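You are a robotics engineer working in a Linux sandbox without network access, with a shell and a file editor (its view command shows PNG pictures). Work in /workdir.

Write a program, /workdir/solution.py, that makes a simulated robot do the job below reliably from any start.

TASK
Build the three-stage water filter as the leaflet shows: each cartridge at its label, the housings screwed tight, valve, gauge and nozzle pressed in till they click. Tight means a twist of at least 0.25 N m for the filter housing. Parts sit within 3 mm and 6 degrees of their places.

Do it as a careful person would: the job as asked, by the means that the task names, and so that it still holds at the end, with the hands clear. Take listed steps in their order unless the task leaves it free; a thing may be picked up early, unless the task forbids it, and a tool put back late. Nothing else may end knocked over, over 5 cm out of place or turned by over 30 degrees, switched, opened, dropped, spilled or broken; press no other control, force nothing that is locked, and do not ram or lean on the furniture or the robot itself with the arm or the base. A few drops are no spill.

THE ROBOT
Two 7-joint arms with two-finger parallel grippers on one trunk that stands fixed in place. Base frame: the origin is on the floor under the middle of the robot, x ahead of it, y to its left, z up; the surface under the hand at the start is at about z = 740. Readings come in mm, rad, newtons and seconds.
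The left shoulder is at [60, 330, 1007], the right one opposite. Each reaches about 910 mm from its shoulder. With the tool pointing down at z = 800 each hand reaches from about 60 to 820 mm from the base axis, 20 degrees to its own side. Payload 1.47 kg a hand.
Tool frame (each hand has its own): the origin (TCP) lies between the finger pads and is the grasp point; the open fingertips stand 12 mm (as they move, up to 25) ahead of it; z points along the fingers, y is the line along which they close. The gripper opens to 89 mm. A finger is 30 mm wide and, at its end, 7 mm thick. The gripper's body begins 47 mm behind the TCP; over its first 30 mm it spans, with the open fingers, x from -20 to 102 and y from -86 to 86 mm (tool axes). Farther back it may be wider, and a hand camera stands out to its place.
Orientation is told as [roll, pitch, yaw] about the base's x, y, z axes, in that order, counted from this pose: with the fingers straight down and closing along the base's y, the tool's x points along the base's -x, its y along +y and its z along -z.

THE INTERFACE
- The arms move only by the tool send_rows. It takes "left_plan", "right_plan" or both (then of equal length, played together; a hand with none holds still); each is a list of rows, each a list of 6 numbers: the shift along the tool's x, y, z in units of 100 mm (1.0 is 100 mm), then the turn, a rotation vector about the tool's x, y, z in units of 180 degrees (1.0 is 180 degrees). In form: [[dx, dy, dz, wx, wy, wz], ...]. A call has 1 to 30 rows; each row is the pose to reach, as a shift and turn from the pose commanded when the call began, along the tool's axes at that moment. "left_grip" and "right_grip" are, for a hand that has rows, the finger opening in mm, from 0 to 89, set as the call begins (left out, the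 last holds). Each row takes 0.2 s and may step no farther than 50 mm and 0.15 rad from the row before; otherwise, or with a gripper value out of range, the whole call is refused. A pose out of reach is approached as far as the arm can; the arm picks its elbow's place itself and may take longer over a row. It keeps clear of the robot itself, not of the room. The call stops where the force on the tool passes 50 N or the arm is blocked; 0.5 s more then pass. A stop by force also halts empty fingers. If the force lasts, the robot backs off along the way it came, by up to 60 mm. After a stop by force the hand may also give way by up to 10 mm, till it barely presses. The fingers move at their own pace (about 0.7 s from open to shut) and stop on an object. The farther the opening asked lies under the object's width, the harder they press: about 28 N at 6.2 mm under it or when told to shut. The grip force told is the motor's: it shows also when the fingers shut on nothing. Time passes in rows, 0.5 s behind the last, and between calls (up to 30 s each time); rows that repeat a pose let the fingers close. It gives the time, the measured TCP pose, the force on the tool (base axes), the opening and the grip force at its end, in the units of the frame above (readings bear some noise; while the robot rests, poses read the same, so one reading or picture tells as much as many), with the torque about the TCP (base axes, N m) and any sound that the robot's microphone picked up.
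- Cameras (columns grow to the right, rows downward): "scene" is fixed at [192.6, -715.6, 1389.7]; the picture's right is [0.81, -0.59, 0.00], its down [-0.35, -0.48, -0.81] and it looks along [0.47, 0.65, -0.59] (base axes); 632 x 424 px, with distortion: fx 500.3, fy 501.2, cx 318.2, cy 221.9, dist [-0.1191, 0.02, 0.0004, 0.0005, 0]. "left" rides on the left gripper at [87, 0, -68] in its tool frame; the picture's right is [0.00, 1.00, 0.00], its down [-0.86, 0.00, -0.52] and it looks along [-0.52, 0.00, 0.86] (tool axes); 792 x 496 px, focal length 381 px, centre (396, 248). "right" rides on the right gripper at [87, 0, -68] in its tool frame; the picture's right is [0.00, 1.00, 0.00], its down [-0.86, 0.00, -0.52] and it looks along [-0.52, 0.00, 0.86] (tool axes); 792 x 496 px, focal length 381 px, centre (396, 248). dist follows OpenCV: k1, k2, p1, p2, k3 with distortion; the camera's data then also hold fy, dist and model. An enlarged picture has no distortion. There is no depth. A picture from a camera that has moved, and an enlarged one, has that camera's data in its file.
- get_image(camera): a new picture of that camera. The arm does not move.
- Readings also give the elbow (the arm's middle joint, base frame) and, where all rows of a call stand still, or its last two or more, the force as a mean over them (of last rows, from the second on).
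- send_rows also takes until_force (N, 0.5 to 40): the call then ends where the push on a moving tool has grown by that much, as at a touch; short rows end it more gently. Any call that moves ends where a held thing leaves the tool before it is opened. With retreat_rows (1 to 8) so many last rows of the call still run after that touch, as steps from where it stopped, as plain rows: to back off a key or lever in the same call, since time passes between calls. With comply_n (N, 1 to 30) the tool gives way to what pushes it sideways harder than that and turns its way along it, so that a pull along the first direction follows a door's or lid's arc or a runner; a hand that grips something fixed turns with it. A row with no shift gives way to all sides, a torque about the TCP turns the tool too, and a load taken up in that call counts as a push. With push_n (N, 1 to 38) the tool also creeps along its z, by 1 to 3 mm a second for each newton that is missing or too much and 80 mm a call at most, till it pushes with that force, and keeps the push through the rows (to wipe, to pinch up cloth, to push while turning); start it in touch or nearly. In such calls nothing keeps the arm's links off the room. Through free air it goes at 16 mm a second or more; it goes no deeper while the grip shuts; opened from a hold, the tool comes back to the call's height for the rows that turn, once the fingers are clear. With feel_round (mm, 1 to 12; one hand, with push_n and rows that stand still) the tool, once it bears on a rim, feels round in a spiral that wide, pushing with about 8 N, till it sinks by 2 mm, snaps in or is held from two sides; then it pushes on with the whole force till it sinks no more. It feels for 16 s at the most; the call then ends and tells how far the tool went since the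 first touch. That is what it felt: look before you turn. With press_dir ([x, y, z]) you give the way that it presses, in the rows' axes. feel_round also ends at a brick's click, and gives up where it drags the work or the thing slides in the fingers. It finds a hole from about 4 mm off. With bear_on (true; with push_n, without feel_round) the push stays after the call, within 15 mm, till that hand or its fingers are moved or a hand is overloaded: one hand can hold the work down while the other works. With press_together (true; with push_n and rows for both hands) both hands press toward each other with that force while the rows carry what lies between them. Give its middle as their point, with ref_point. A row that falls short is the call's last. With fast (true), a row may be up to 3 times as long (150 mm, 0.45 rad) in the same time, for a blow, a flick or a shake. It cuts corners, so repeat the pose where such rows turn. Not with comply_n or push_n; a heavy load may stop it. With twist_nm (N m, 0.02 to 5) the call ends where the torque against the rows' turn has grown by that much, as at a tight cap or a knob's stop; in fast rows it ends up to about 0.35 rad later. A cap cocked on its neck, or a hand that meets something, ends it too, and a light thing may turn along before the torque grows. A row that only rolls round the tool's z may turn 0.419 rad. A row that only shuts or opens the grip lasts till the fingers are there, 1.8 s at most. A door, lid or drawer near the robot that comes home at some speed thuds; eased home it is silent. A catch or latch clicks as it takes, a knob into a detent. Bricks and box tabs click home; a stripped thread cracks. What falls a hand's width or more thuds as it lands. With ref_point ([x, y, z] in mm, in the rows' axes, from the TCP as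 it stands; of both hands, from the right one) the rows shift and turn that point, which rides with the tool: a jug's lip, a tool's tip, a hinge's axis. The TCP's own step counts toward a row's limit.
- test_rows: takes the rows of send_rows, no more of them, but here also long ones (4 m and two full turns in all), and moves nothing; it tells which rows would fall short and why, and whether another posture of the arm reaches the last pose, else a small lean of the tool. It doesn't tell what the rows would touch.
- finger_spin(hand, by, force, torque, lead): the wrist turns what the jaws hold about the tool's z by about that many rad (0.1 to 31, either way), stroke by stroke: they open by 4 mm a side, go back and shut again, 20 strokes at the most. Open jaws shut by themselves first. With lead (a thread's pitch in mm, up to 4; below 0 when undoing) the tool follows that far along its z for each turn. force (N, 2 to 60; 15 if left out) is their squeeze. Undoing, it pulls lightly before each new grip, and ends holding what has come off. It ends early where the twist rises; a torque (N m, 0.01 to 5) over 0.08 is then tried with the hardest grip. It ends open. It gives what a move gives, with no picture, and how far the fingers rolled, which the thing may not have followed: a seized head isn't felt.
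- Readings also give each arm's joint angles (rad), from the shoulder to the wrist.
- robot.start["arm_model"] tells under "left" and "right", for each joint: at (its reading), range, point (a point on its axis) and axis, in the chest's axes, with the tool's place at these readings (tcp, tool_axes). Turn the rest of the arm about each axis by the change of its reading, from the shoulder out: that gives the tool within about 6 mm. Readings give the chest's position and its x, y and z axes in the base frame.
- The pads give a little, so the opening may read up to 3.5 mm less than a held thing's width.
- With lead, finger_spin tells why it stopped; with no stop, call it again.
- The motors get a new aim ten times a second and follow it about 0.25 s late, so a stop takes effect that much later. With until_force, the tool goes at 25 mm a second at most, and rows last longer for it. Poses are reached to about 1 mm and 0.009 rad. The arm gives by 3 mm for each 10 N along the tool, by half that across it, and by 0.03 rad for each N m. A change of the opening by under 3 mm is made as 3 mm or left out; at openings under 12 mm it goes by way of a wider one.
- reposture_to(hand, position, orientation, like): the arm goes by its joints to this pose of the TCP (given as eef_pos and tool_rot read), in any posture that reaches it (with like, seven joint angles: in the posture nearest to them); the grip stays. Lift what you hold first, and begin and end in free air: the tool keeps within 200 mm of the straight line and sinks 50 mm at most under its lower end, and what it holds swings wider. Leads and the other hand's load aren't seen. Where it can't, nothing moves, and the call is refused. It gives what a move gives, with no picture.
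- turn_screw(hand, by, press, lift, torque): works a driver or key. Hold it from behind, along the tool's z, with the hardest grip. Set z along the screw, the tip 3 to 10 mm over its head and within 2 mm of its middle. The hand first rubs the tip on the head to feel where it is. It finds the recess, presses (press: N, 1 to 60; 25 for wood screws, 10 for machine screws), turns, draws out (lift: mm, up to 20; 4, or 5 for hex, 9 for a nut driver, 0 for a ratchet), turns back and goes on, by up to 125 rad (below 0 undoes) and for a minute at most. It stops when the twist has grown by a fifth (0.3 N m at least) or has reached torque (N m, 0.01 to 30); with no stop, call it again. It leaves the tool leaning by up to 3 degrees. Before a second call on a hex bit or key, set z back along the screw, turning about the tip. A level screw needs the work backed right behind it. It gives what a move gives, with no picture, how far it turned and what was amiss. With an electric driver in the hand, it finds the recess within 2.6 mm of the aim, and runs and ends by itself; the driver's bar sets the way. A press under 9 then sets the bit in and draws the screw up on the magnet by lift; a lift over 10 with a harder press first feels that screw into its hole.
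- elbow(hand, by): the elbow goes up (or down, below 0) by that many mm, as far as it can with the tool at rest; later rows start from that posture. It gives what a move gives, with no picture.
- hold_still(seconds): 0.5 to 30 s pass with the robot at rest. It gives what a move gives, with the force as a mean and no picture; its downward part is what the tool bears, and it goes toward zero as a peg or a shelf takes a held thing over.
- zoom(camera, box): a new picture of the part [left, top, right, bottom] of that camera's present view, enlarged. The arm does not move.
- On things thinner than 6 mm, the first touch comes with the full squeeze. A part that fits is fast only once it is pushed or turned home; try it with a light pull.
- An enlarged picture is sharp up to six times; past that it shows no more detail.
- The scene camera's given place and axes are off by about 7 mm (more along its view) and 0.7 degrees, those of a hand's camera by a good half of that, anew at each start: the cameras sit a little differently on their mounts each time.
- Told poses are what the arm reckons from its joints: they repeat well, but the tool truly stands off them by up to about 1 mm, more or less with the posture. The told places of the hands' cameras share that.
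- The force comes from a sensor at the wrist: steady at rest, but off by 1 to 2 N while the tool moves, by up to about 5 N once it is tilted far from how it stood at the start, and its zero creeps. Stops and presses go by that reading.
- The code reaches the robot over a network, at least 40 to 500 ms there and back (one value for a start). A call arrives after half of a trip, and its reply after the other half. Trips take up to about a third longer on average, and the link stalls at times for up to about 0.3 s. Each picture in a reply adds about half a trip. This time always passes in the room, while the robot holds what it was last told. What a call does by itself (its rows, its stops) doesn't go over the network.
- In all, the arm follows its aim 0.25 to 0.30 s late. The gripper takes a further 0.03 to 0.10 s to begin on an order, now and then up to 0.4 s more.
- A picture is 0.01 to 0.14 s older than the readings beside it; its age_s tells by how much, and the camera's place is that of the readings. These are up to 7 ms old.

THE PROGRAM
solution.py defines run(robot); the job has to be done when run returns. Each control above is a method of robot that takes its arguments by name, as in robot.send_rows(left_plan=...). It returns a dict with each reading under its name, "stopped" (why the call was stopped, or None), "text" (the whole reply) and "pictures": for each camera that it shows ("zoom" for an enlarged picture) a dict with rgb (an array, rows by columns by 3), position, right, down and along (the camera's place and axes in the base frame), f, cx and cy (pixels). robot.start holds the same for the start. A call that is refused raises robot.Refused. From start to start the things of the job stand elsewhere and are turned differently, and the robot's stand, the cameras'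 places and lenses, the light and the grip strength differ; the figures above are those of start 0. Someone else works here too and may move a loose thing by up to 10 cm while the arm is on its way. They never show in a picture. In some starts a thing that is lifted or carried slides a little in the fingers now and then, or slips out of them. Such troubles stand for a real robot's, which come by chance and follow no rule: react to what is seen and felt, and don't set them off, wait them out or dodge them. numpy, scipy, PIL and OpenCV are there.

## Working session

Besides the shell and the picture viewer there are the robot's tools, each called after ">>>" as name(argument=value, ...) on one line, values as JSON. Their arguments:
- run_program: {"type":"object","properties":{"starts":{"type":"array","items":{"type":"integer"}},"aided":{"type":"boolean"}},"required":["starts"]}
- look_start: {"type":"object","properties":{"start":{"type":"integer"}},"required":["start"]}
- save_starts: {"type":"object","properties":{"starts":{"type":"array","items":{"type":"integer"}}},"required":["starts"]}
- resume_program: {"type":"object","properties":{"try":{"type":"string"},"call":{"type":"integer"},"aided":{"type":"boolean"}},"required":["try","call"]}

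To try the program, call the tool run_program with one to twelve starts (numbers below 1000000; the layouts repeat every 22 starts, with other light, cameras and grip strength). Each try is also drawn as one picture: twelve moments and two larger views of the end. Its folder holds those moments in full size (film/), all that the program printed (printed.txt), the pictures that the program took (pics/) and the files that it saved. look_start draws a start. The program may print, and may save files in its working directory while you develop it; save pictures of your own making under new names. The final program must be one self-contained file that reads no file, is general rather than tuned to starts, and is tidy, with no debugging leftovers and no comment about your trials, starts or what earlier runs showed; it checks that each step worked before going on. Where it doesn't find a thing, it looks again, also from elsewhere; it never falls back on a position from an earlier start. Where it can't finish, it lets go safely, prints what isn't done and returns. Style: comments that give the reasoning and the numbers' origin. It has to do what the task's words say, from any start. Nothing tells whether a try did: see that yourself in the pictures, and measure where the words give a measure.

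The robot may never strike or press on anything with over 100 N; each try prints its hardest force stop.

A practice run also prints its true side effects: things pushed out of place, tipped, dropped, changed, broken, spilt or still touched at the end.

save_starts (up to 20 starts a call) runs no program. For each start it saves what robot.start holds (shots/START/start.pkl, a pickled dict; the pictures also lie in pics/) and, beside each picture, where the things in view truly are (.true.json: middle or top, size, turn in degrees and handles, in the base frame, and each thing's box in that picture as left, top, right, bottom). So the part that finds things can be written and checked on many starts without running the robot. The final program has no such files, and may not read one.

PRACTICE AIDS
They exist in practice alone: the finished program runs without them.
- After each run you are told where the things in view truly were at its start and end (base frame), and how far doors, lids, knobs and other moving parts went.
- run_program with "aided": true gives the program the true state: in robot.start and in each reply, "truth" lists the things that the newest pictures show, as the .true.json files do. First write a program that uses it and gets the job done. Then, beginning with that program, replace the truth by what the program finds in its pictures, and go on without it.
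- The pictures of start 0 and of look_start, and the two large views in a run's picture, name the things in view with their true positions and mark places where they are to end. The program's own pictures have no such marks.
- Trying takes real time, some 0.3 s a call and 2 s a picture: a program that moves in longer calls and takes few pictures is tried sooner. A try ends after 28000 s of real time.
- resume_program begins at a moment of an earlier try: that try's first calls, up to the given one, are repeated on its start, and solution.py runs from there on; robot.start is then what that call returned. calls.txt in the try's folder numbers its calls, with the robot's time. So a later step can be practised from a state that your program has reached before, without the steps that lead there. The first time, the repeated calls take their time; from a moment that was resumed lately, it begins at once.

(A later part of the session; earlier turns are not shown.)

```bash
cd /workdir; cat src/p3_kin.py src/p4_vision.py
```

```text
# ---------------------------------------------------------------------------
# The arms: kinematics, and the commands of the robot in base-frame poses.
# ---------------------------------------------------------------------------

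TOOL_DOWN = np.diag([-1.0, 1.0, -1.0])  # the tool's axes where roll, pitch and yaw read zero
JOINT_RESERVE = 0.1    # plans stay this far from the joints' ends, to leave room for corrections
LEAST_EASE = 0.1       # reached with the elbow some 10 mm short of its full stretch
WRIST_BEND = (-1.2, 2.3)  # joint 6: beyond these the hand folds onto the forearm
WILLING = np.array([1, 1, 0.3, 1, 0.6, 1, 1])  # joint 3 swings the elbow aside, so it is spared


def axis_turns(axis, angles):
    """Rotation matrices about one axis, by Rodrigues' formula."""
    x, y, z = axis
    k = np.array([[0, -z, y], [z, 0, -x], [-y, x, 0]])
    return np.eye(3) + np.sin(angles)[:, None, None] * k + (1 - np.cos(angles))[:, None, None] * (k @ k)


class Chain:
    """The kinematics of one arm, for many postures at once."""

    def __init__(self, model, chest):
        self.zero, self.limits = np.array(model["at"]), np.array(model["range"])
        self.points = apply(chest, model["point"])
        self.axes = unit(np.array(model["axis"]) @ chest[:3, :3].T)
        self.tool = chest @ pose(Rotation.from_matrix(np.array(model["tool_axes"]).T).as_matrix(), model["tcp"])
        self.shoulder = self.points[0]

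    def forward(self, joints):
        """The tool's poses, and a point on and the direction of each joint's axis."""
        joints = np.atleast_2d(joints)
        frames = np.tile(np.eye(4), (len(joints), 1, 1))
        points, axes = [], []
        for i, (point, axis) in enumerate(zip(self.points, self.axes)):
            points.append(frames[:, :3, :3] @ point + frames[:, :3, 3])
            axes.append(frames[:, :3, :3] @ axis)
            frames[:, :3, :3] = frames[:, :3, :3] @ axis_turns(axis, joints[:, i] - self.zero[i])
            frames[:, :3, 3] = points[-1] - frames[:, :3, :3] @ point
        return frames @ self.tool, np.stack(points, 1), np.stack(axes, 1)

    def slopes(self, joints):
        """The tool's poses and how each joint moves it; 300 mm weigh as much as one radian."""
        tools, points, axes = self.forward(joints)
        return tools, np.concatenate([np.cross(axes, tools[:, None, :3, 3] - points) / 300, axes], 2)

    def solve(self, targets, seeds=None):
        """Postures for tool poses, and which of them are fit for use."""
        targets = np.reshape(targets, (-1, 4, 4))
        joints = self.first_guess(targets) if seeds is None else np.array(np.broadcast_to(seeds, (len(targets), 7)))
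        busy = np.arange(len(targets))
        for _ in range(30):
            tools, slopes = self.slopes(joints[busy])
            error = np.hstack([(targets[busy, :3, 3] - tools[:, :3, 3]) / 300, Rotation.from_matrix(
                targets[busy, :3, :3] @ tools[:, :3, :3].transpose(0, 2, 1)).as_rotvec()])
            far = np.linalg.norm(error, axis=1) > 1e-3
            busy = busy[far]
            if not len(busy):
                break
            slopes = slopes[far] * WILLING[:, None]
            step = WILLING * np.linalg.solve(slopes @ slopes.transpose(0, 2, 1) + 1e-3 * np.eye(7),
                                             slopes @ error[far, :, None])[..., 0]
            joints[busy] += step / np.maximum(1, np.abs(step).max(1, keepdims=True) / 0.4)
            joints[busy, 3] = np.maximum(joints[busy, 3], 0.4)
        if seeds is None:
            joints[:, 6] = wrap(joints[:, 6])
        good = ((joints > self.limits[:, 0] + JOINT_RESERVE) & (joints < self.limits[:, 1] - JOINT_RESERVE)).all(1)
        good &= (joints[:, 5] > WRIST_BEND[0]) & (joints[:, 5] < WRIST_BEND[1])
        good &= self.ease(joints) > LEAST_EASE
        good[busy] = False
        return joints, good

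    def first_guess(self, targets):
        """The elbow straight above the line from shoulder to wrist, far from the table."""
        wrist = targets[:, :3, 3] - 250 * targets[:, :3, 2] - self.shoulder
        joints = np.tile([0, 0.3, 0, 1.5, 0, 1.2, 0], (len(targets), 1)).astype(float)
        joints[:, 0] = np.arctan2(wrist[:, 1], wrist[:, 0]) * self.axes[0, 2]
        # The last joint only rolls the tool, so it is set at once and not searched for.
        tools, _, axes = self.forward(joints)
        joints[:, 6] = np.arctan2((np.cross(tools[:, :3, 0], targets[:, :3, 0]) * axes[:, 6]).sum(1),
                                  (tools[:, :3, 0] * targets[:, :3, 0]).sum(1))
        return joints

    def can_roll(self, joints, angle):
        """Whether the last joint has the range to turn a hanging tool so far about the vertical."""
        rolled = joints[6] + angle * self.forward(joints)[2][0, 6, 2]
        return self.limits[6, 0] + JOINT_RESERVE < rolled < self.limits[6, 1] - JOINT_RESERVE

    def ease(self, joints):
        """How readily the tool moves in its hardest direction: zero in a singular posture."""
        return np.linalg.svd(self.slopes(joints)[1], compute_uv=False)[:, -1]

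# ---------------------------------------------------------------------------
# Seeing. Colours suggest where a thing may be; its model's edges, matched with
# the edges in the pictures, then say whether and exactly where it is there.
# ---------------------------------------------------------------------------

FAINT = 5.0  # grey levels per pixel: an edge this steep counts half; the grain makes about 1.5
TRIALS = np.random.default_rng(0).normal(size=(2500, 6)) * (np.arange(2500) > 0)[:, None]
USUAL_CAST = np.float32((1.03, 1, 0.91))  # of the table under the room's warm light
CELL = 4.0   # mm, of the plan of the table on which colours are gathered


def ramp(values, zero, one):
    return np.clip((values - zero) / (one - zero), 0, 1)


def twist(x):
    return shift(*x[:3]) @ turn(*x[3:])


class View:
    """One picture of a hand's camera."""

    def __init__(self, picture, arm):
        self.arm, self.tool, self.opening = arm, arm.pose, round(arm.opening)
        axes = np.column_stack([picture[name] for name in ("right", "down", "along")])
        self.told = pose(Rotation.from_matrix(axes).as_matrix(), picture["position"])
        self.focal, self.centre = picture["f"], np.array([picture["cx"], picture["cy"]]) - 0.5
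        rgb = cv2.GaussianBlur(picture["rgb"].astype(np.float32), (0, 0), 0.8)
        # Most of what is not strongly coloured is the grey table, which gives light and colour cast away.
        rgb /= USUAL_CAST
        some = rgb[::4, ::4].reshape(-1, 3)
        plain = some[(some.min(1) > 0.78 * some.max(1)) & (some.max(1) > 70)]
        rgb /= np.median(plain, axis=0) if len(plain) > 300 else 130
        self.size = rgb.shape[1::-1]
        self.colours = self.sort_colours(rgb)
        grey = rgb.mean(2, keepdims=True)
        vivid = 75 * (grey + 1.5 * (rgb - grey))  # edges between colours are trusted more than those of shadows
        self.slopes = [cv2.Sobel(vivid, -1, *order, scale=1 / 8) for order in ((1, 0), (0, 1))]
        self.align()

    @staticmethod
    def sort_colours(rgb):
        """How well each pixel passes for each colour. The table is (1, 1, 1); the bounds are
        those between which the parts stay from deep shade to glare."""
        light = rgb.mean(2)
        warm, cold = ((rgb[..., i] - rgb[..., 1]) / (3 * light + 0.1) for i in (0, 2))
        hue, depth = np.degrees(np.arctan2(cold, warm)), np.hypot(warm, cold)
        plain = ramp(depth, 0.09, 0.05)
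        contrast = cv2.morphologyEx(light, cv2.MORPH_GRADIENT, np.ones((5, 5)))
        streaks = cv2.dilate(cv2.morphologyEx(light, cv2.MORPH_TOPHAT, np.ones((11, 11))), np.ones((3, 3)))

        def hues(low, high, least):
            return ramp(hue, low - 7, low) * ramp(hue, high + 7, high) * ramp(depth, least / 2, least)

        colours = {"blue": hues(95, 145, 0.11), "red": hues(-15, 12, 0.13), "orange": hues(-50, -24, 0.2),
                   "wood": hues(-64, -32, 0.07) * ramp(depth, 0.26, 0.19), "brass": hues(-78, -55, 0.18),
                   "white": plain * ramp(light, 1.1, 1.35), "dark": plain * ramp(light, 0.85, 0.6),
                   "busy": plain * ramp(contrast, 0.15, 0.45), "gleam": plain * ramp(streaks, 0.1, 0.35),
                   "pink": ramp(warm, 0, 0.15), "table": ramp(depth, 0.07, 0.04) * ramp(light, 0.3, 0.5)}
        return {name: (255 * share).astype(np.uint8) for name, share in colours.items()}

    def align(self):
        """Takes on the camera's mounting as it is known now."""
        self.frame = self.told @ self.arm.mounting
        self.back, self.eye = inverse(self.frame), self.frame[:3, 3]
        self.free = 1 - self.outline(fingers(self.opening), self.tool, 4)

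    def project(self, points):
        local = apply(self.back, points)
        return self.centre + self.focal * local[..., :2] / np.maximum(local[..., 2:], 1), local[..., 2]

    def outline(self, solids, where, margin):
        """The pixels that solids cover, and `margin` pixels round them."""
        mask = np.zeros(self.size[::-1], np.uint8)
        for solid in solids:
            pixels, depth = self.project(apply(where, solid.edges(apply(inverse(where), self.eye), 6)[0]))
            if (depth > 10).sum() > 2:
                cv2.fillConvexPoly(mask, cv2.convexHull(pixels[depth > 10].round().astype(np.int32)), 1)
        return cv2.dilate(mask, np.ones((2 * margin + 1,) * 2))

    def sample(self, image, pixels):
        pixels = np.float32(pixels).reshape(len(pixels), -1, 2)
        return cv2.remap(image, pixels, None, cv2.INTER_LINEAR)

    def sees(self, points, things=()):
        pixels, depth = self.project(points)
        seen = (depth > 20) & (pixels > 4).all(1) & (pixels < np.array(self.size) - 5).all(1)
        seen[seen] = self.free[tuple(pixels[seen, ::-1].round().astype(int).T)] > 0
        for thing in things:
            seen[seen] = ~thing.hides(points[seen], self.eye)
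        return seen

    def on_plan(self, image, height, corner, cells):
        """An image of this view as it falls on a level plane, in cells from `corner` on."""
        lens = np.array([[self.focal, 0, self.centre[0]], [0, self.focal, self.centre[1]], [0, 0, 1]])
        plane = np.array([[CELL, 0, corner[0]], [0, CELL, corner[1]], [0, 0, height], [0, 0, 1]])
        return cv2.warpPerspective(image, lens @ self.back[:3] @ plane, tuple(cells),
                                   flags=cv2.WARP_INVERSE_MAP | cv2.INTER_LINEAR)


class Edges:
    """A thing's visible edges in one view, and what the picture shows across each of their points."""

    def __init__(self, thing, view, others):
        self.view = view
        pixel = np.linalg.norm(thing.middle - view.eye) / view.focal
        step = max(1.5, thing.kind.radius / 40, 3 * pixel)
        points, tangents = visible_edges(thing.kind.solids, apply(inverse(thing.pose), view.eye), step)
        points = apply(thing.pose, points)
        seen = view.sees(points, others)
        self.points, tangents = points[seen], tangents[seen] @ thing.pose[:3, :3].T
        self.pixels, depth = view.project(self.points)
        motion = (view.focal * view.back[:2, :3] - (self.pixels - view.centre)[..., None] * view.back[2, :3])
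        motion /= depth[:, None, None]
        self.normals = unit((motion @ tangents[..., None])[..., 0])[:, ::-1] * (1, -1)
        self.pixels_per_mm = (self.normals[:, None] @ motion)[:, 0]

    def slopes(self, frame):
        """By how many pixels each point moves across its edge with a twist in the given frame."""
        linear = self.pixels_per_mm @ frame[:3, :3]
        return np.hstack([linear, np.cross(apply(inverse(frame), self.points), linear)])

    def crests(self, reach):
        """For each point and each pixel up to `reach` across its edge: how clear an edge runs
        there alongside it (0 to 1), and its exact distance."""
        offsets = np.arange(-reach - 1, reach + 2)
        if not len(self.points):
            return np.zeros((2, 0, 2 * reach + 1))
        spots = self.pixels[:, None] + offsets[:, None] * self.normals[:, None]
        gx, gy = (self.view.sample(image, spots) for image in self.view.slopes)
        nx, ny = self.normals.T[..., None, None]
        across = np.linalg.norm(gx * nx + gy * ny, axis=2)
        steep = np.maximum(across - 2 * np.linalg.norm(gx * ny - gy * nx, axis=2), 0)[:, 1:-1]
        before, here, after = across[:, :-2], across[:, 1:-1], across[:, 2:]
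        clear = ((here >= before) & (here > after)) * steep ** 2 / (steep ** 2 + FAINT ** 2)
        return clear, offsets[1:-1] + np.clip((after - before) / np.maximum(4 * here - 2 * (before + after), 1e-6), -0.5, 0.5)

    def nearest(self, reach):
        """The distance to the best edge within `reach` of each point, and its weight."""
        clear, distance = self.crests(reach)
        best = (clear * np.exp(-0.5 * (distance / (0.6 * reach)) ** 2)).argmax(1)[:, None]
        return np.take_along_axis(distance, best, 1)[:, 0], np.take_along_axis(clear, best, 1)[:, 0]


def best_views(thing, views, others, count=3):
    """The views that show a thing largest."""
    some = thing.skin[::len(thing.kind.skin) // 30]
    worth = [view.sees(some, others).mean() / np.linalg.norm(thing.middle - view.eye) for view in views]
    return [views[i] for i in np.argsort(worth)[::-1][:count] if worth[i] > 0.3 * max(worth)]


def robust_step(slopes, distances, weights, so_far, scale):
    """A least-squares step, in units of the prior's spread, that ignores stray edges. As the
    errors of neighbouring points go together, each counts as if it were 2 pixels unsure."""
    step = np.zeros(len(so_far))
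    for _ in range(5):
        weighted = slopes.T * weights / (1 + ((distances - slopes @ step) / scale) ** 2) / 2 ** 2
        step = np.linalg.solve(weighted @ slopes + np.eye(len(step)), weighted @ distances - so_far)
    return step


def colour_shares(thing, views, others, frame=np.eye(4), twists=np.zeros((1, 6))):
    """How much of its telling colours a thing would show after each of some small twists."""
    shares = []
    for colour, points in thing.kind.marks(thing.pose).items():
        seen = [view.sees(points, others if colour in thing.kind.spots else [thing, *others]) for view in views]
        if np.sum(seen) > 5:
            local = apply(inverse(frame), points)
            moved = apply(frame, local + twists[:, None, :3] + np.cross(twists[:, None, 3:], local))
            shares.append(np.hstack([view.sample(view.colours[colour], view.project(moved[:, some])[0])
                                     for view, some in zip(views, seen) if some.any()]).mean(1) / 255)
    return np.mean(shares, 0) if shares else np.full(len(twists), 0.1)


def weigh(kind, edges, colours):
    """One figure from the two kinds of evidence. Chrome mirrors the table, so its outline says less
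    than its gleam."""
    trust = 0.4 if "gleam" in kind.spots else 1
    return np.maximum(edges, 0) ** trust * colours ** (1.5 - trust)


def fit(thing, views, others, doubt, frame=None, rough=False):
    """Moves a thing's pose onto its edges and colours in the views. `doubt` is the spread of the
    pose so far, as a twist in `frame` (if left out: the base's axes, at the thing's middle)."""
    frame = shift(*thing.middle) if frame is None else frame
    start, doubt, total = inverse(frame) @ thing.pose, np.array(doubt, float), np.zeros(6)
    others = [other for other in others if other is not thing]
    # First all points vote on many trial poses: that is not misled by highlights and stripes.
    for share, reach in ((1, 0),) if rough else ((1, 0), (0.35, 0), (0, 3), (0, 2)):
        edges = [Edges(thing, view, others) for view in views]
        if sum(len(e.points) for e in edges) < 10:
            return
        centre = frame @ shift(*total[:3] * doubt[:3])
        slopes = np.vstack([e.slopes(centre) for e in edges]) * doubt
        if share:
            blur = share * np.percentile(np.linalg.norm(slopes, axis=1), 80)
            reach = int(min(2.5 * blur, 50)) + 2
            clear = np.vstack([e.crests(reach)[0] for e in edges])
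            width = max(1.5, 0.3 * blur)
            votes = grey_dilation(clear, structure=-(np.arange(-int(width), int(width) + 1)[None] / (width + 1)) ** 2)
            trials = share * TRIALS[:700 if rough else None] * (doubt > 0)
            few = slice(None, None, len(slopes) // 250 + 1)
            places = np.clip(np.rint(slopes[few] @ trials.T).astype(int) + reach, 0, 2 * reach)
            tally = weigh(thing.kind, np.take_along_axis(votes[few], places, 1).mean(0),
                          colour_shares(thing, views, others, centre, trials * doubt) + 0.05)
            total = total + trials[(tally * (1 - 0.008 * ((total + trials) ** 2).sum(1))).argmax()]
        else:
            distances, weights = (np.concatenate(part) for part in zip(*(e.nearest(reach) for e in edges)))
            total = total + robust_step(slopes, distances, weights, total, reach / 3)
        thing.pose = frame @ twist(total * doubt) @ start


def support(thing, views, others):
    """For each point on a thing's edges that is in sight, how well the views bear it out (0 to 1)."""
    others = [other for other in others if other is not thing]
    found = [Edges(thing, view, others).nearest(3) for view in views]
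    return np.array([share for distances, weights in found for share in weights * ramp(np.abs(distances), 2.5, 1)])


def edge_share(thing, views, others):
    shares = support(thing, views, others)
    return shares.mean() if len(shares) > 15 else 0.0


def merit(thing, views, others):
    """How well the views bear a thing out, from 0 to 1."""
    others = [other for other in others if other is not thing]
    return weigh(thing.kind, edge_share(thing, views, others), colour_shares(thing, views, others)[0])


def dial_turn(gauge, views):
    """By how much a gauge is turned from its pose so far. Its red needle rests on the dial's zero.
    The needle is thinner than a pixel's blur, so it only tinges the white."""
    angles = np.radians(np.arange(360))
    needle = np.array([(r, 0, 44) for r in range(4, 13)]) @ axis_turns(UP, angles + NEEDLE).transpose(0, 2, 1)
    tinge = sum(view.sample(view.colours["pink"], view.project(apply(gauge.pose, needle))[0]).mean(1) for view in views)
    peak = np.maximum(tinge - (tinge.max() + np.median(tinge)) / 2, 0)
    return np.angle(peak @ np.exp(1j * angles))


def calibrate(arms, manifold, views):
    """Finds how the hands' cameras really sit, from views of the manifold from several sides.
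    The priors are the 4 mm and 0.4 degrees by which their mountings are said to be off."""
    doubt = np.array([(4, 4, 4, 0.007, 0.007, 0.007)] * len(arms) + [(10, 10, 0, 0, 0, 0.03)])
    total, frame = np.zeros(doubt.size), manifold.pose
    for reach in (16, 12, 8, 6, 4, 3, 2, 2):
        edges = [Edges(manifold, view, ()) for view in views]
        slopes = np.vstack([np.hstack([-e.slopes(e.view.frame) * (e.view.arm is arm) for arm in arms]
                                      + [e.slopes(manifold.pose)]) for e in edges])
        distances, weights = (np.concatenate(part) for part in zip(*(e.nearest(reach) for e in edges)))
        total += robust_step(slopes * doubt.ravel(), distances, weights, total, reach / 3)
        twists = total.reshape(-1, 6) * doubt
        manifold.pose = frame @ twist(twists[-1])
        for arm, error in zip(arms, twists):
            arm.mounting = twist(error)
        for view in views:
            view.align()


class Plan:
    """The colours that several views show over a part of the table, seen from above."""

    def __init__(self, views, known, low, high):
        self.views, self.known = views, known
        self.corner = np.array(low, float)
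        self.cells = np.ceil((np.array(high) - low) / CELL).astype(int)
        self.pictures, self.levels = {}, {}

    def unexplained(self, view, colour):
        """The pixels of a colour, leaving out those that known things account for."""
        if (view, colour) not in self.pictures:
            counts = view.free.copy()
            for thing in self.known:
                solids = [s for s in thing.kind.solids if s.colour == colour or colour in ("busy", "gleam") and s.colour != "wood"
                          or thing.kind in (LEAFLET, RING) and colour != "wood"]
                if solids:
                    counts &= 1 - view.outline(solids, thing.pose, 3)
            self.pictures[view, colour] = np.dstack([view.colours[colour] * counts / np.float32(255), counts])
        return self.pictures[view, colour]

    def share(self, colour, height):
        """For each cell, the share of the views that show a colour at that height above it."""
        level = 8 * round(height / 8)
        if (colour, level) not in self.levels:
            both = sum(view.on_plan(self.unexplained(view, colour), level, self.corner, self.cells) for view in self.views)
            self.levels[colour, level] = both[..., 0] / (both[..., 1] + 0.3)
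        return self.levels[colour, level]

    def table(self):
        """The outline of the table's top, the largest grey patch, less a rim of 40 mm."""
        grey = cv2.morphologyEx(np.uint8(self.share("table", TABLE) > 0.55), cv2.MORPH_OPEN, np.ones((7, 7)))
        patch = max(cv2.findContours(grey, cv2.RETR_EXTERNAL, cv2.CHAIN_APPROX_SIMPLE)[0], key=cv2.contourArea)
        top = cv2.erode(cv2.fillConvexPoly(0 * grey, cv2.convexHull(patch), 1), np.ones((21, 21)), borderValue=0)
        return np.float32(cv2.convexHull(cv2.findNonZero(top))[:, 0] * CELL + self.corner)

    def suspects(self, kind, rest, period, table):
        """Poses in one kind of rest at which a thing's colours show, the likeliest first."""
        allowed = np.zeros(self.cells[::-1], np.uint8)
        cv2.fillConvexPoly(allowed, np.int32((table - self.corner) / CELL), 1)
        found, marks = [], kind.marks(shift(z=TABLE) @ rest)
        for yaw in np.arange(0, period - 0.01, rad(5 if kind.radius > 100 else 15)) if period else (0,):
            tally = allowed
            for colour, points in marks.items():
                points = apply(turn(z=yaw), points)
                tally = tally * sum(np.roll(self.share(colour, z), (-round(y / CELL), -round(x / CELL)), (0, 1))
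                                    for x, y, z in points) / len(points)
            rows, columns = np.nonzero((tally == cv2.dilate(tally, np.ones((7, 7)))) & (tally > 0.2 * tally.max()))
            found += [(tally[r, c], (c, r), yaw) for r, c in zip(rows, columns)]
        for _, cell, yaw in sorted(found, reverse=True)[:150]:
            yield shift(*self.corner + CELL * np.array(cell), TABLE) @ turn(z=yaw) @ rest

    def possible(self, thing, propped):
        """Whether a thing would have something to rest on, and not be inside another."""
        skin = thing.skin
        gaps = np.array([other.distance(skin) for other in self.known] + [skin[:, 2] - TABLE])
        resting = gaps[:-1].min() < 7 if propped else gaps.min() < 4
        return resting and (gaps < -2).mean(1).max() < 0.35 and (gaps[:-1] < 1).mean(1).max(initial=0) < 0.45

    def search(self, kind, table, fallen=False):
        """The best match for a kind of thing that is not one of the known things, and its merit.
        A thing that may have fallen is also looked for on top of the others, and leaning on them."""
        holder, seats = SEATS.get(kind, (None, ()))
        seated = self.best(kind, [([thing.pose @ seat for thing in self.known if thing.kind is holder for seat in seats], 0)])
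        if seated[0] > 0.2:
            return seated
        level = self.best(kind, [(self.suspects(kind, rest, period, table), period) for rest, period in kind.rests])
        level = level if level[0] > seated[0] else seated
        if not fallen or level[0] > 0.5 or not kind.propped:
            return level
        propped = self.best(kind, [(self.suspects(kind, rest, 2 * math.pi, table), 1) for rest in kind.propped], True)
        return propped if propped[0] > level[0] + 0.05 else level

    def best(self, kind, groups, propped=False):
        tried = []
        for poses, period in groups:
            turning = (0.03 if kind.radius > 100 else 0.12) * bool(period)
            doubt = np.array((5, 5, 4 * propped, 0.12 * propped, 0.12 * propped, turning))
            things = (thing for thing in (Thing(kind, where) for where in poses) if self.possible(thing, propped))
            for thing in itertools.islice(things, 16 if period and not propped else 8):
                views = best_views(thing, self.views, self.known, 2 + propped)
                fit(thing, views, self.known, doubt, rough=True)
                tried.append((merit(thing, views, self.known), thing, doubt))
        best = 0, None
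        for _, thing, doubt in sorted(tried, key=lambda entry: -entry[0])[:5]:
            views = best_views(thing, self.views, self.known, 4)
            fit(thing, views, self.known, doubt * (0.8 if propped else 0.45))
            if self.possible(thing, propped):
                best = max(best, (merit(thing, views, self.known), thing), key=lambda pair: pair[0])
        return best
```

```bash
cd /workdir; cat src/p5_arm.py src/p6_plan.py
```

```text
# ---------------------------------------------------------------------------
# Moving.
# ---------------------------------------------------------------------------

GIVE = (0.3, 0.8)  # mm by which the arm yields to each newton, from stiff postures to soft ones
STRIDE = np.array([1, 1, 1, 1, 0.7, 0.7, 0.4])  # stages of a swing for each radian that a joint goes


class Trouble(Exception):
    """A step went otherwise than planned; maybe a thing was lost. The job looks again and tries anew."""

    def __init__(self, reason, lost=None):
        super().__init__(reason)
        self.lost = lost


class Refusal(Trouble):
    """A move was not begun, as there is no way for it."""


class Overload(Trouble):
    """The robot has stopped at its limit of 50 N."""


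def raised(where, height):
    return shift(z=height) @ where


def apart(a, b):
    return np.linalg.norm(a[:3, 3] - b[:3, 3])


def twisted(a, b):
    return np.linalg.norm(rotation_vector(inverse(a) @ b))


def partway(a, b, share):
    way = inverse(a) @ b
    return a @ shift(*share * way[:3, 3]) @ turn(*share * rotation_vector(way))


class Arm:
    """One arm, with its latest readings and what it holds."""

    def __init__(self, robot, name):
        self.robot, self.name = robot, name
        start = robot.start
        chest = pose(Rotation.from_matrix(np.transpose(start["chest axes"])).as_matrix(), start["chest position"])
        self.chain = Chain(start["arm_model"][name], chest)
        self.side = 1 if name == "left" else -1
        self.mounting = np.eye(4)          # how the camera truly sits, against how it is told to
        self.load, self.held = None, None  # the thing in the fingers, and its pose in the tool frame
        self.clicks = 0
        self.read(start)
        self.aim = self.pose               # the commanded pose, from which rows are counted

    def read(self, reply):
        def reading(name):
            return np.array(reply[f"{self.name}_{name}"], float)

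        self.pose = pose(Rotation.from_euler("xyz", reading("tool_rot")).as_matrix() @ TOOL_DOWN, reading("eef_pos"))
        self.joints, self.force = reading("joint angles"), reading("wrist_force")
        self.opening = float(reading("grip_width"))
        if self.load:
            self.load.pose = self.pose @ self.held

    def call(self, control, aim, **arguments):
        """Calls a control that should leave the tool commanded to `aim`. Says why it stopped, if it did."""
        try:
            reply = getattr(self.robot, control)(**arguments)
        except self.robot.Refused as refusal:
            raise Refusal(f"a move was refused ({refusal})") from None
        self.read(reply)
        self.clicks += bool(re.search("heard.*(snap|click)", reply["text"]))
        stopped = reply["stopped"] or ""
        short = aim is not None and "out of reach" in reply["text"] and apart(self.pose, aim) > 2
        if aim is not None and "on the row's line" in stopped and apart(self.aim, aim) > 0.1:
            way = (aim - self.aim)[:3, 3]
            aim = partway(self.aim, aim, (self.pose - self.aim)[:3, 3] @ way / (way @ way))
        elif aim is None or stopped or short:
            aim = self.pose
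        self.aim = aim
        if self.load and ("left the tool" in stopped or self.opening < 2):
            thing, self.load = self.load, None
            raise Trouble(f"the {thing.kind.name} left the fingers", thing)
        if "passed its limit" in stopped:
            raise Overload(f"the {self.name} hand has met something")
        if "blocked" in stopped:
            raise Trouble(f"the {self.name} arm is blocked")
        if short:
            raise Trouble(f"the {self.name} arm falls short of its goal")
        return stopped

    def follow(self, poses, grip=None, **options):
        """Goes through some poses, one row each."""
        steps = [inverse(self.aim) @ p for p in poses]
        options[self.name + "_plan"] = [[*(s[:3, 3] / 100).tolist(), *(rotation_vector(s) / math.pi).tolist()] for s in steps]
        if grip is not None:
            options[self.name + "_grip"] = float(grip)
        return self.call("send_rows", None if "push_n" in options else poses[-1], **options)

    def line(self, target, step=25.0, **options):
        """Goes straight to a pose, by `step` mm a row (a row takes 0.2 s)."""
        start, stopped = self.aim, ""
        count = math.ceil(max(apart(start, target) / step, twisted(start, target) / 0.12) - 0.02)
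        for first in range(0, count, 30):
            stopped = stopped or self.follow([partway(start, target, (i + 1) / count)
                                              for i in range(first, min(first + 30, count))], **options)
        return stopped

    def settle(self, target):
        """Goes to a pose in free air. Friction in the joints leaves up to 0.8 mm; more is taken up."""
        self.line(target, 10)
        if apart(self.pose, target) > 0.9:
            self.aim = partway(self.aim, self.pose, 0.7)
            self.line(target)

    def touch(self, target, force, step=1.2):
        """Goes straight toward a pose till it is held up, and says whether it was. A stop comes
        0.25 s late, in which rows of 1.2 mm add 5 N. As the force reads off while the arm moves,
        a stop counts only if it comes twice at the same place."""
        for again in range(6):
            before = self.pose
            if not self.line(target, step, until_force=force):
                return again > 0 and apart(self.pose, before) < 0.8
            if again and apart(self.pose, before) < 0.8:
                break
        return True

    def press(self, most, depth):
        """Presses straight down, 4 N more at a time, till there is a click, the force is `most` or
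        the tool has sunk by `depth`; then eases off. Under load the arm gives sideways too, which
        would cock a part in its hole. So each step aims off by the give that the readings show."""
        straight, idle, clicks, push = self.pose, self.force[2], self.clicks, 0
        for _ in range(25):
            if self.clicks > clicks or push > most - 1 or straight[2, 3] - self.pose[2, 3] > depth:
                break
            more = min(4, most - push)
            ahead = 1 + more / max(push, 6)
            give, tip = (self.pose - self.aim)[:3, 3], rotation_vector(self.pose @ inverse(self.aim))
            aim = pose((turn(*-ahead * tip[:2]) @ straight)[:3, :3], straight[:3, 3] - ahead * give)
            aim[2, 3] = self.aim[2, 3] - more * np.clip(give[2] / max(push, 1), *GIVE)
            try:
                self.follow([aim])
            except Overload:  # when a catch lets go, the loaded arm springs ahead
                break
            push = self.force[2] - idle
        self.line(raised(straight, self.pose[2, 3] - straight[2, 3]))

    def grip(self, opening):
        self.follow([self.aim], np.clip(opening, 0, WIDEST))

    def swing(self, joints):
        """Goes by the joints to a posture, in stages so short that the arm keeps to the planned way."""
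        for stage in np.linspace(self.joints, joints, 2 + int(np.abs((joints - self.joints) * STRIDE).max()))[1:]:
            tool = self.chain.forward(stage)[0][0]
            try:
                self.call("reposture_to", tool, hand=self.name, position=tool[:3, 3].tolist(), like=stage.tolist(),
                          orientation=Rotation.from_matrix(tool[:3, :3] @ TOOL_DOWN).as_euler("xyz").tolist())
            except Refusal:  # it wants more room than was planned; rows can trace the same way
                for step in self.chain.forward(np.linspace(self.joints, stage, 6)[1:])[0]:
                    self.line(step)

    def picture(self):
        return View(self.robot.get_image(camera=self.name)["pictures"][self.name], self)


# ---------------------------------------------------------------------------
# Planning: where the arms have room, how a thing can be gripped, and the ways
# between two postures.
# ---------------------------------------------------------------------------

AMPLE = 20.0       # the room kept on the way; more is not measured
OVER_TABLE = 1.5   # left under the fingertips; the tool stands off its reading by up to 1 mm
FOREARM = 62.0     # radius
HOVER = 70.0       # from this far above its grip the hand's camera sees a thing whole
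CRUISE = TABLE + 105  # no loose thing reaches up to here, wherever it may have been moved
CHEAP, DEAREST = 3.2, 9.0  # a move that costs more than the first strains the arm or passes close by things
LEANS = [rad(sign * angle) for angle in (15, 30, 40, 50, 60, 75, 90) for sign in (1, -1)] + [0.0]
ROUND = [turn(z=rad(angle)) for angle in range(0, 360, 15)]

Grip = collections.namedtuple("Grip", "cost tool held width swing", defaults=[0])
Stance = collections.namedtuple("Stance", "cost arm tool joints opening back")
Move = collections.namedtuple("Move", "cost thing grip pick put")


@functools.lru_cache(None)
def probe(opening):
    """Points on the hand, and how far each has to stay from things: more where they are sparse."""
    parts = [(solid, 4, 1.5) if isinstance(solid, Block) else (solid, 8, 3.5) for solid in fingers(opening)]
    parts += [(solid, 12, 7.0) for solid in PALM]
    skins = [solid.skin(step) for solid, step, _ in parts]
    return np.vstack(skins), np.concatenate([[need] * len(skin) for skin, (_, _, need) in zip(skins, parts)])


def body(arm, tools, joints, opening, load=None):
    """Points on the hand, its load and the forearm in some postures, and the room that each needs."""
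    points, needs = probe(round(opening))
    if load is not None:
        points, needs = np.vstack([points, load]), np.concatenate([needs, np.ones(len(load))])
    tools = np.reshape(tools, (-1, 4, 4))
    hand = points @ tools[:, :3, :3].transpose(0, 2, 1) + tools[:, None, :3, 3]
    _, links, _ = arm.chain.forward(joints)
    forearm = np.linspace(links[:, 3], links[:, 4], 9, axis=1)
    return np.hstack([hand, forearm]), np.concatenate([needs, [FOREARM] * 9])


def between(local, grow=0.0):
    """Of points in the frame of the pads' centre, those that lie between the pads."""
    x, _, z = local.T
    return local[(np.abs(x) < PAD + grow) & (z < PAD + grow) & (z > PAD - 44)]


def lowered(pads, skin, height):
    """Centres the pads on what lies between them, their lowest corner no lower than `height`.
    Returns their pose and the points of the skin in its frame."""
    for _ in range(2):
        across = between(apply(inverse(pads), skin))[:, 1]
        across = across if len(across) else np.zeros(1)
        pads = pads @ shift(y=(across.min() + across.max()) / 2)
        corner = pads[2, 3] - np.abs(pads[2, :3]) @ (PAD, np.ptp(across) / 2 + 11, PAD)
        pads = raised(pads, max(0, height - corner))
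    return pads, apply(inverse(pads), skin)


def grip_at(cost, pads, width, where):
    tool = pads @ shift(z=PAD - fingertip(width))
    return Grip(cost, tool, inverse(tool) @ where, width)


def rod_grips(thing):
    """The ways to grip a part across its axis, so that it can be fitted."""
    kind = thing.kind
    upright = abs(thing.pose[2, 2]) > 0.85
    ends = [thing.pose]
    if kind.reversible and not upright:
        ends.append(thing.pose @ shift(z=2 * kind.middle[2]) @ turn(x=math.pi))
    for where in ends:
        skin = apply(where, kind.skin)
        level = math.atan2(where[2, 1], where[2, 0])
        spins = ([(0, spin) for spin in ROUND] if upright else
                 [(0.6 * abs(roll), turn(z=level + half + rad(12 * roll))) for half in (0, math.pi) for roll in (0, 1, -1)])
        for (penalty, spin), lean, (rank, height) in itertools.product(spins, LEANS, enumerate(kind.holds)):
            wanted = where @ shift(z=height) @ spin @ pose(TOOL_DOWN) @ turn(y=lean)
            if wanted[2, 2] > 0.05:
                continue
            pads, local = lowered(wanted, skin, TABLE + OVER_TABLE)
            if np.abs((inverse(pads) @ wanted)[::2, 3]).max() < PAD - 3:
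                grip = grip_at(0.3 * rank + penalty, pads, min(np.ptp(between(local)[:, 1]), WIDEST), where)
                # The camera should see the part's lower end from the side, to aim it at its place.
                sight = np.linalg.norm(np.cross(unit(grip.held[:3, 3] - CAMERA[:3, 3]), grip.held[:3, 2]))
                yield grip._replace(cost=grip.cost + ramp(sight, 0.5, 0.2))


def level_grips(thing):
    """Pads that close about level on a thing: in every direction and lean, at every place."""
    skin = apply(thing.pose, thing.kind.fine)
    top, middle = skin[:, 2].max(), thing.middle
    heights = [TABLE + OVER_TABLE] if top < TABLE + 21 else [top - 10, min(top - 18, middle[2] - 8) if top < TABLE + 60 else top - 25]
    for yaw, lean, roll in itertools.product(ROUND, (0, 15, -15, 30, -30, 45, -45, -60), (0, 8, -8)):
        attitude = yaw @ pose(TOOL_DOWN) @ turn(y=-rad(lean)) @ turn(x=rad(roll))
        aside = (skin - middle) @ yaw[:3, 0]
        for place, height in itertools.product(spread(aside.min() - 10, aside.max() + 10, 3 + thing.kind.radius / 15), heights):
            near = skin[np.abs(aside - place) < 26]
            pads = shift(*(middle + place * yaw[:3, 0])[:2], height + PAD) @ attitude
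            yield (0.03 * abs(roll) + 0.02 * abs(place), *lowered(pads, near, height))


def swung(thing, angle):
    """A thing's pose after a turn about the vertical through the middle of its axis."""
    hub = apply(thing.pose, (0, 0, thing.kind.middle[2]))
    return shift(*hub) @ turn(z=angle) @ shift(*-hub) @ thing.pose


def loose_grips(thing):
    """Any firm grip, to get a thing out of a corner. It is firm if both pads bear with their faces,
    not their edges, at places that lie opposite within the angle of friction; and it is sure if
    that stays so when the pads are some millimetres off. Pads that close aslant on the middle of
    a slim lying part will do as well, as they swing it into their own direction."""
    slim = thing.kind in (TUBE, VALVE, NOZZLE) and abs(thing.pose[2, 2]) < 0.3
    hub = apply(thing.pose, (0, 0, thing.kind.middle[2]))
    for cost, pads, local in level_grips(thing):
        touched = between(local, -3)
        least, width, outer, most = (np.ptp(between(local, grow)[:, 1]) if len(between(local, grow)) else 0 for grow in (-5, -3, 1.5, 3))
        if not width or not 7 < outer < WIDEST - 12:
            continue
        a, b = (touched[side * touched[:, 1] > (side * touched[:, 1]).max() - 0.7][:, ::2] for side in (-1, 1))
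        offset = np.maximum(0, np.maximum(a.min(0) - b.max(0), b.min(0) - a.max(0)))
        swing = wrap(2 * (math.atan2(*pads[1::-1, 1]) + math.pi / 2 - math.atan2(*thing.pose[1::-1, 2]))) / 2
        if outer < width + 1.5 and np.linalg.norm(offset) < 0.2 * width:
            yield grip_at(cost + 0.5 + ramp(width, 50, 75) + 2 * ramp(most - least, 1, 8), pads, width, thing.pose)
        elif slim and abs(swing) < rad(62) and np.linalg.norm((hub - pads[:3, 3])[:2]) < 12:
            x, y, z = apply(inverse(pads), hub)
            grip = grip_at(cost + 0.6 + abs(swing) + 4 * abs(pads[2, 1]) + 2 * ramp(max(abs(x), z), PAD - 4, PAD + 1),
                           pads, 19, shift(*-y * pads[:2, 1]) @ swung(thing, swing))
            yield grip._replace(width=outer, swing=swing)


def ring_attitude(side, half=0.0, lean=0):
    """The tool's attitude for closing along one of a ring's radii."""
    return turn(z=math.atan2(side[1], side[0]) + math.pi / 2 + half) @ pose(TOOL_DOWN) @ turn(y=rad(lean))


def ring_tool(tip, side, attitude, opening):
    """The tool with the end of its outer pad at `tip`, and its lowest corner at that height.
    A leaning finger meets the ring only with the part of its end that is near that corner."""
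    slope = attitude[2, 0]
    corner = -math.copysign(PAD, slope)
    bearing = corner * (1 - min(1, 3 / max(abs(slope) * 2 * PAD, 1e-6)))
    tool = shift(*tip - opening / 2 * side) @ attitude @ shift(-bearing, 0, -fingertip(opening))
    return raised(tool, (bearing - corner) * slope)


def ring_grips(thing, sides, floor):
    """Grips on a ring's wall, which leave it round. The fingertips stand 3 mm over its underside,
    or over the `floor` inside it; they feel their way from there."""
    for (cost, side), half, lean in itertools.product(sides, (0, math.pi), (0, 8, -8, 16, -16, 24, -24)):
        centre = thing.pose[:3, 3].copy()
        centre[2] = 3 + max(centre[2] - RING_RADIUS * side @ thing.pose[:3, 2], floor)
        tool = ring_tool(centre + (RING_RADIUS * abs(thing.pose[2, 2]) + 5.6) * side, side, ring_attitude(side, half, lean), 20)
        level = shift(*thing.pose[:2, 3], centre[2] - 3)
        yield Grip(cost + abs(lean) / 8, tool, inverse(tool) @ level, 6)


class Room:
    """The things on the table as obstacles, and what the arms can do among them."""

    def __init__(self, arms, things, cruise=CRUISE):
        self.arms, self.things, self.cruise = arms, things, cruise

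    def gaps(self, points, needs, without):
        """For each posture, by how much it keeps off the things, and how low it reaches."""
        gaps = np.full(points.shape[:2], AMPLE)
        needs = np.broadcast_to(needs, gaps.shape)
        under = points[..., 2] - needs
        for thing in self.things:
            if thing is not without:
                near = under < thing.skin[:, 2].max() + AMPLE
                near[near] = np.linalg.norm(points[near] - thing.middle, axis=1) < thing.kind.radius + needs[near] + AMPLE
                if near.any():
                    gaps[near] = np.minimum(gaps[near], thing.distance(points[near]) - needs[near])
        return gaps.min(1), under.min(1)

    @staticmethod
    def reachable(arm, tools, rise, spare=0.0):
        """For the tool poses that an arm reaches, also `rise` higher and `spare` farther out: the strain,
        index and posture."""
        tools = np.reshape(tools, (-1, 4, 4))
        joints, good = arm.chain.solve(tools)
        strain = np.zeros(len(tools))
        if good.any():
            beyond = raised(tools[good], rise)
            beyond[:, :2, 3] += spare * unit(beyond[:, :2, 3] - arm.chain.shoulder[:2])
            higher, fine = arm.chain.solve(beyond, joints[good])
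            ease = np.minimum(arm.chain.ease(joints[good]), arm.chain.ease(higher))
            down = -tools[good, 2, 2]
            strain[good] = (ramp(ease, 0.2, LEAST_EASE) + 0.15 * np.abs(joints[good, 4]) + 0.1 * np.abs(joints[good, 2])
                            + 0.5 * ramp(np.abs(joints[good, 6]), 2.6, 3) + 0.4 * (1 - down) + ramp(down, 0.5, 0))
            good[good] = fine
        return [(strain[i], i, joints[i]) for i in np.flatnonzero(good)]

    def stance(self, cost, arm, tool, joints, thing, where, width):
        """An arm with its fingers open round a thing in some pose, if they have room for that and a way
        out: straight up, or first back along the fingers, which also lets a low hand's camera see it.
        What the arm holds already does fit its hand, whatever the models say."""
        own = Thing(thing.kind, where)
        for play, penalty in ((14, 0), (7, 0.6)):
            opening = min(width + play, WIDEST)
            points, needs = body(arm, tool, joints, opening)
            (gap,), (lowest,) = self.gaps(points, needs, thing)
            for back in ((0, 45) if tool[2, 2] < -0.45 else (45, 0)) if gap > 0 and lowest > TABLE - 1 else ():
                way = [-back * share * tool[:3, 2] for share in (0, 0.33, 0.67, 1) if back or not share]
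                moved = points + np.array(way + [way[-1] + height * UP for height in (12, 24, 36, 48)])[:, None]
                close = (own.distance(moved) - needs).min(1)
                loose = thing.kind is RING or close.min() > (min(0, close[0] - 1) if thing is arm.load else 0)
                if loose and self.gaps(moved, needs, thing)[0].min() > 0:
                    return Stance(cost + penalty + 0.8 * ramp(gap, 6, 0), arm, tool, joints, opening, back)
        return None

    def put(self, arm, thing, grip, goals, rise):
        """The easiest stance for setting a thing down in one of some poses, each with its cost."""
        tools = [where @ inverse(grip.held) for _, where in goals]
        best = None
        for cost, i, joints in sorted(((strain + goals[i][0], i, joints) for strain, i, joints in self.reachable(arm, tools, rise)),
                                      key=lambda entry: entry[0]):
            if best and best.cost <= cost:
                break
            stance = self.stance(cost, arm, tools[i], joints, thing, goals[i][1], grip.width)
            if stance and (not best or stance.cost < best.cost):
                best = stance
        return best

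    def free(self, thing, poses):
        """Whether a thing can pass through some poses and at most graze the others."""
        return self.gaps(np.array([apply(where, thing.kind.skin) for where in poses]), 0, thing)[0].min() > -2.5

    def picks(self, thing, grips):
        """The grips that an arm reaches: their cost so far, the arm, grip and posture, the cheapest first."""
        grips = list(grips)
        spare = RING_RADIUS * (thing.kind is RING)  # to get a ring loose, the tool goes over its middle
        return sorted(((grips[i].cost + strain, arm, grips[i], joints) for arm in self.arms if grips
                       for strain, i, joints in self.reachable(arm, [grip.tool for grip in grips], HOVER, spare)),
                      key=lambda entry: entry[0])

    def pick(self, thing, cost, arm, grip, joints):
        stance = self.stance(cost, arm, grip.tool, joints, thing, thing.pose, grip.width)
        if stance and (not grip.swing or self.free(thing, [swung(thing, share * grip.swing) for share in (0.33, 0.67, 1)])):
            return stance
        return None

    def first_pick(self, thing, picks):
        return next(filter(None, (self.pick(thing, *pick) for pick in picks)), None)

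    def move(self, thing, picks, goals, rise=HOVER, limit=DEAREST):
        """The cheapest way to take a thing to one of some poses, if there is one under `limit`."""
        best, puts = None, {}
        for cost, arm, grip, joints in picks:
            if cost + 0.1 > limit:
                break
            pick = self.pick(thing, cost, arm, grip, joints)
            if pick and pick.cost < limit:
                # Grips that hold the thing's axis alike fare alike at the goal.
                key = arm, *np.round(grip.held[:3, 2], 2), *np.round(grip.held[:3, 3])
                if key not in puts:
                    puts[key] = self.put(arm, thing, grip, goals, rise)
                if puts[key] and pick.cost + puts[key].cost < limit:
                    limit = pick.cost + puts[key].cost
                    best = Move(limit, thing, grip, pick, puts[key])
        return best

    def without(self, thing, *added):
        return Room(self.arms, [other for other in self.things if other is not thing] + list(added))

    def clearance(self, arm, tools, joints):
        """For an arm as it is now, with its load, in some postures: the room round it, and its
        height over the cruising level."""
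        load = apply(arm.held, arm.load.kind.skin) if arm.load else None
        gaps, lowest = self.gaps(*body(arm, tools, joints, arm.opening, load), arm.load)
        return np.array([gaps, np.minimum(lowest - self.cruise, AMPLE)])

    def clear_above(self, arm, tool, joints):
        """The lowest pose straight above this one that has ample room, or else has most, and its posture."""
        tools = np.array([raised(tool, height) for height in range(0, 241, 15)])
        postures, good = arm.chain.solve(tools, joints)
        good[0] = True
        worth = (1, 0.1) @ np.minimum(self.clearance(arm, tools, postures), AMPLE - 1)
        best = np.where(np.logical_and.accumulate(good), worth, -np.inf).argmax()
        return tools[best], postures[best]

    def straight(self, arm, tool, joints):
        """Whether a pose is so near, and the way there so free, that the tool can go straight."""
        if np.abs(joints - arm.joints).max() > 0.5 or apart(arm.pose, tool) > 120:
            return False
        postures = np.linspace(arm.joints, joints, 8)
        gaps = self.clearance(arm, [partway(arm.pose, tool, share) for share in np.linspace(0, 1, 8)], postures)[0]
        return gaps.min() > min(gaps[0], gaps[-1], 6) - 1

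    def route(self, arm, goal):
        """Postures that lead from the arm's own to `goal`, with room all along the straight lines
        between their joint angles: the shortest way over some stops that lie higher or nearer."""
        ends = np.array([arm.joints, goal])
        seeds = np.repeat([*ends, ends.mean(0)], 10, 0)
        tools = arm.chain.forward(seeds)[0]
        inward = unit((arm.chain.shoulder - tools[:, :3, 3]) * (1, 1, 0))
        for tool, way, (up, back) in zip(tools, inward, itertools.cycle(itertools.product((25, 60, 120, 220, 330), (0, 140)))):
            tool[:3, 3] += up * UP + back * way
        stops, good = arm.chain.solve(tools, seeds)
        stops = np.vstack([ends, stops[good], arm.chain.solve(parking(arm))[0]])
        least = np.minimum(self.clearance(arm, arm.chain.forward(ends)[0], ends).min(1) - 4, (AMPLE - 5, 0))
        lengths = np.linalg.norm((stops[:, None] - stops) * (1, 1, 0.7, 1, 0.4, 0.4, 0.15), axis=2)

        def passable(a, b):
            postures = np.linspace(stops[a], stops[b], int(lengths[a, b] / 0.04) + 3)
            return all((self.clearance(arm, arm.chain.forward(some)[0], some).min(1) > least).all()
                       for some in (postures[::4], postures))

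        heap, done = [(0, 0, [0])], set()
        while heap:
            _, length, path = heapq.heappop(heap)
            here = path[-1]
            if here in done or here and not passable(path[-2], here):
                continue
            if here == 1:
                return stops[path[1:]]
            done.add(here)
            for onward in set(range(len(stops))) - done:
                longer = length + lengths[here, onward] + 0.1
                heapq.heappush(heap, (longer + lengths[onward, 1], longer, path + [onward]))
        raise Refusal(f"the {arm.name} arm has no free way to its goal")


def parking(arm):
    """Beside the robot's chest: out of the other arm's way and sight, and above the leaflet."""
    return shift(250, 480 * arm.side, 1130) @ turn(z=math.pi) @ pose(TOOL_DOWN)
```

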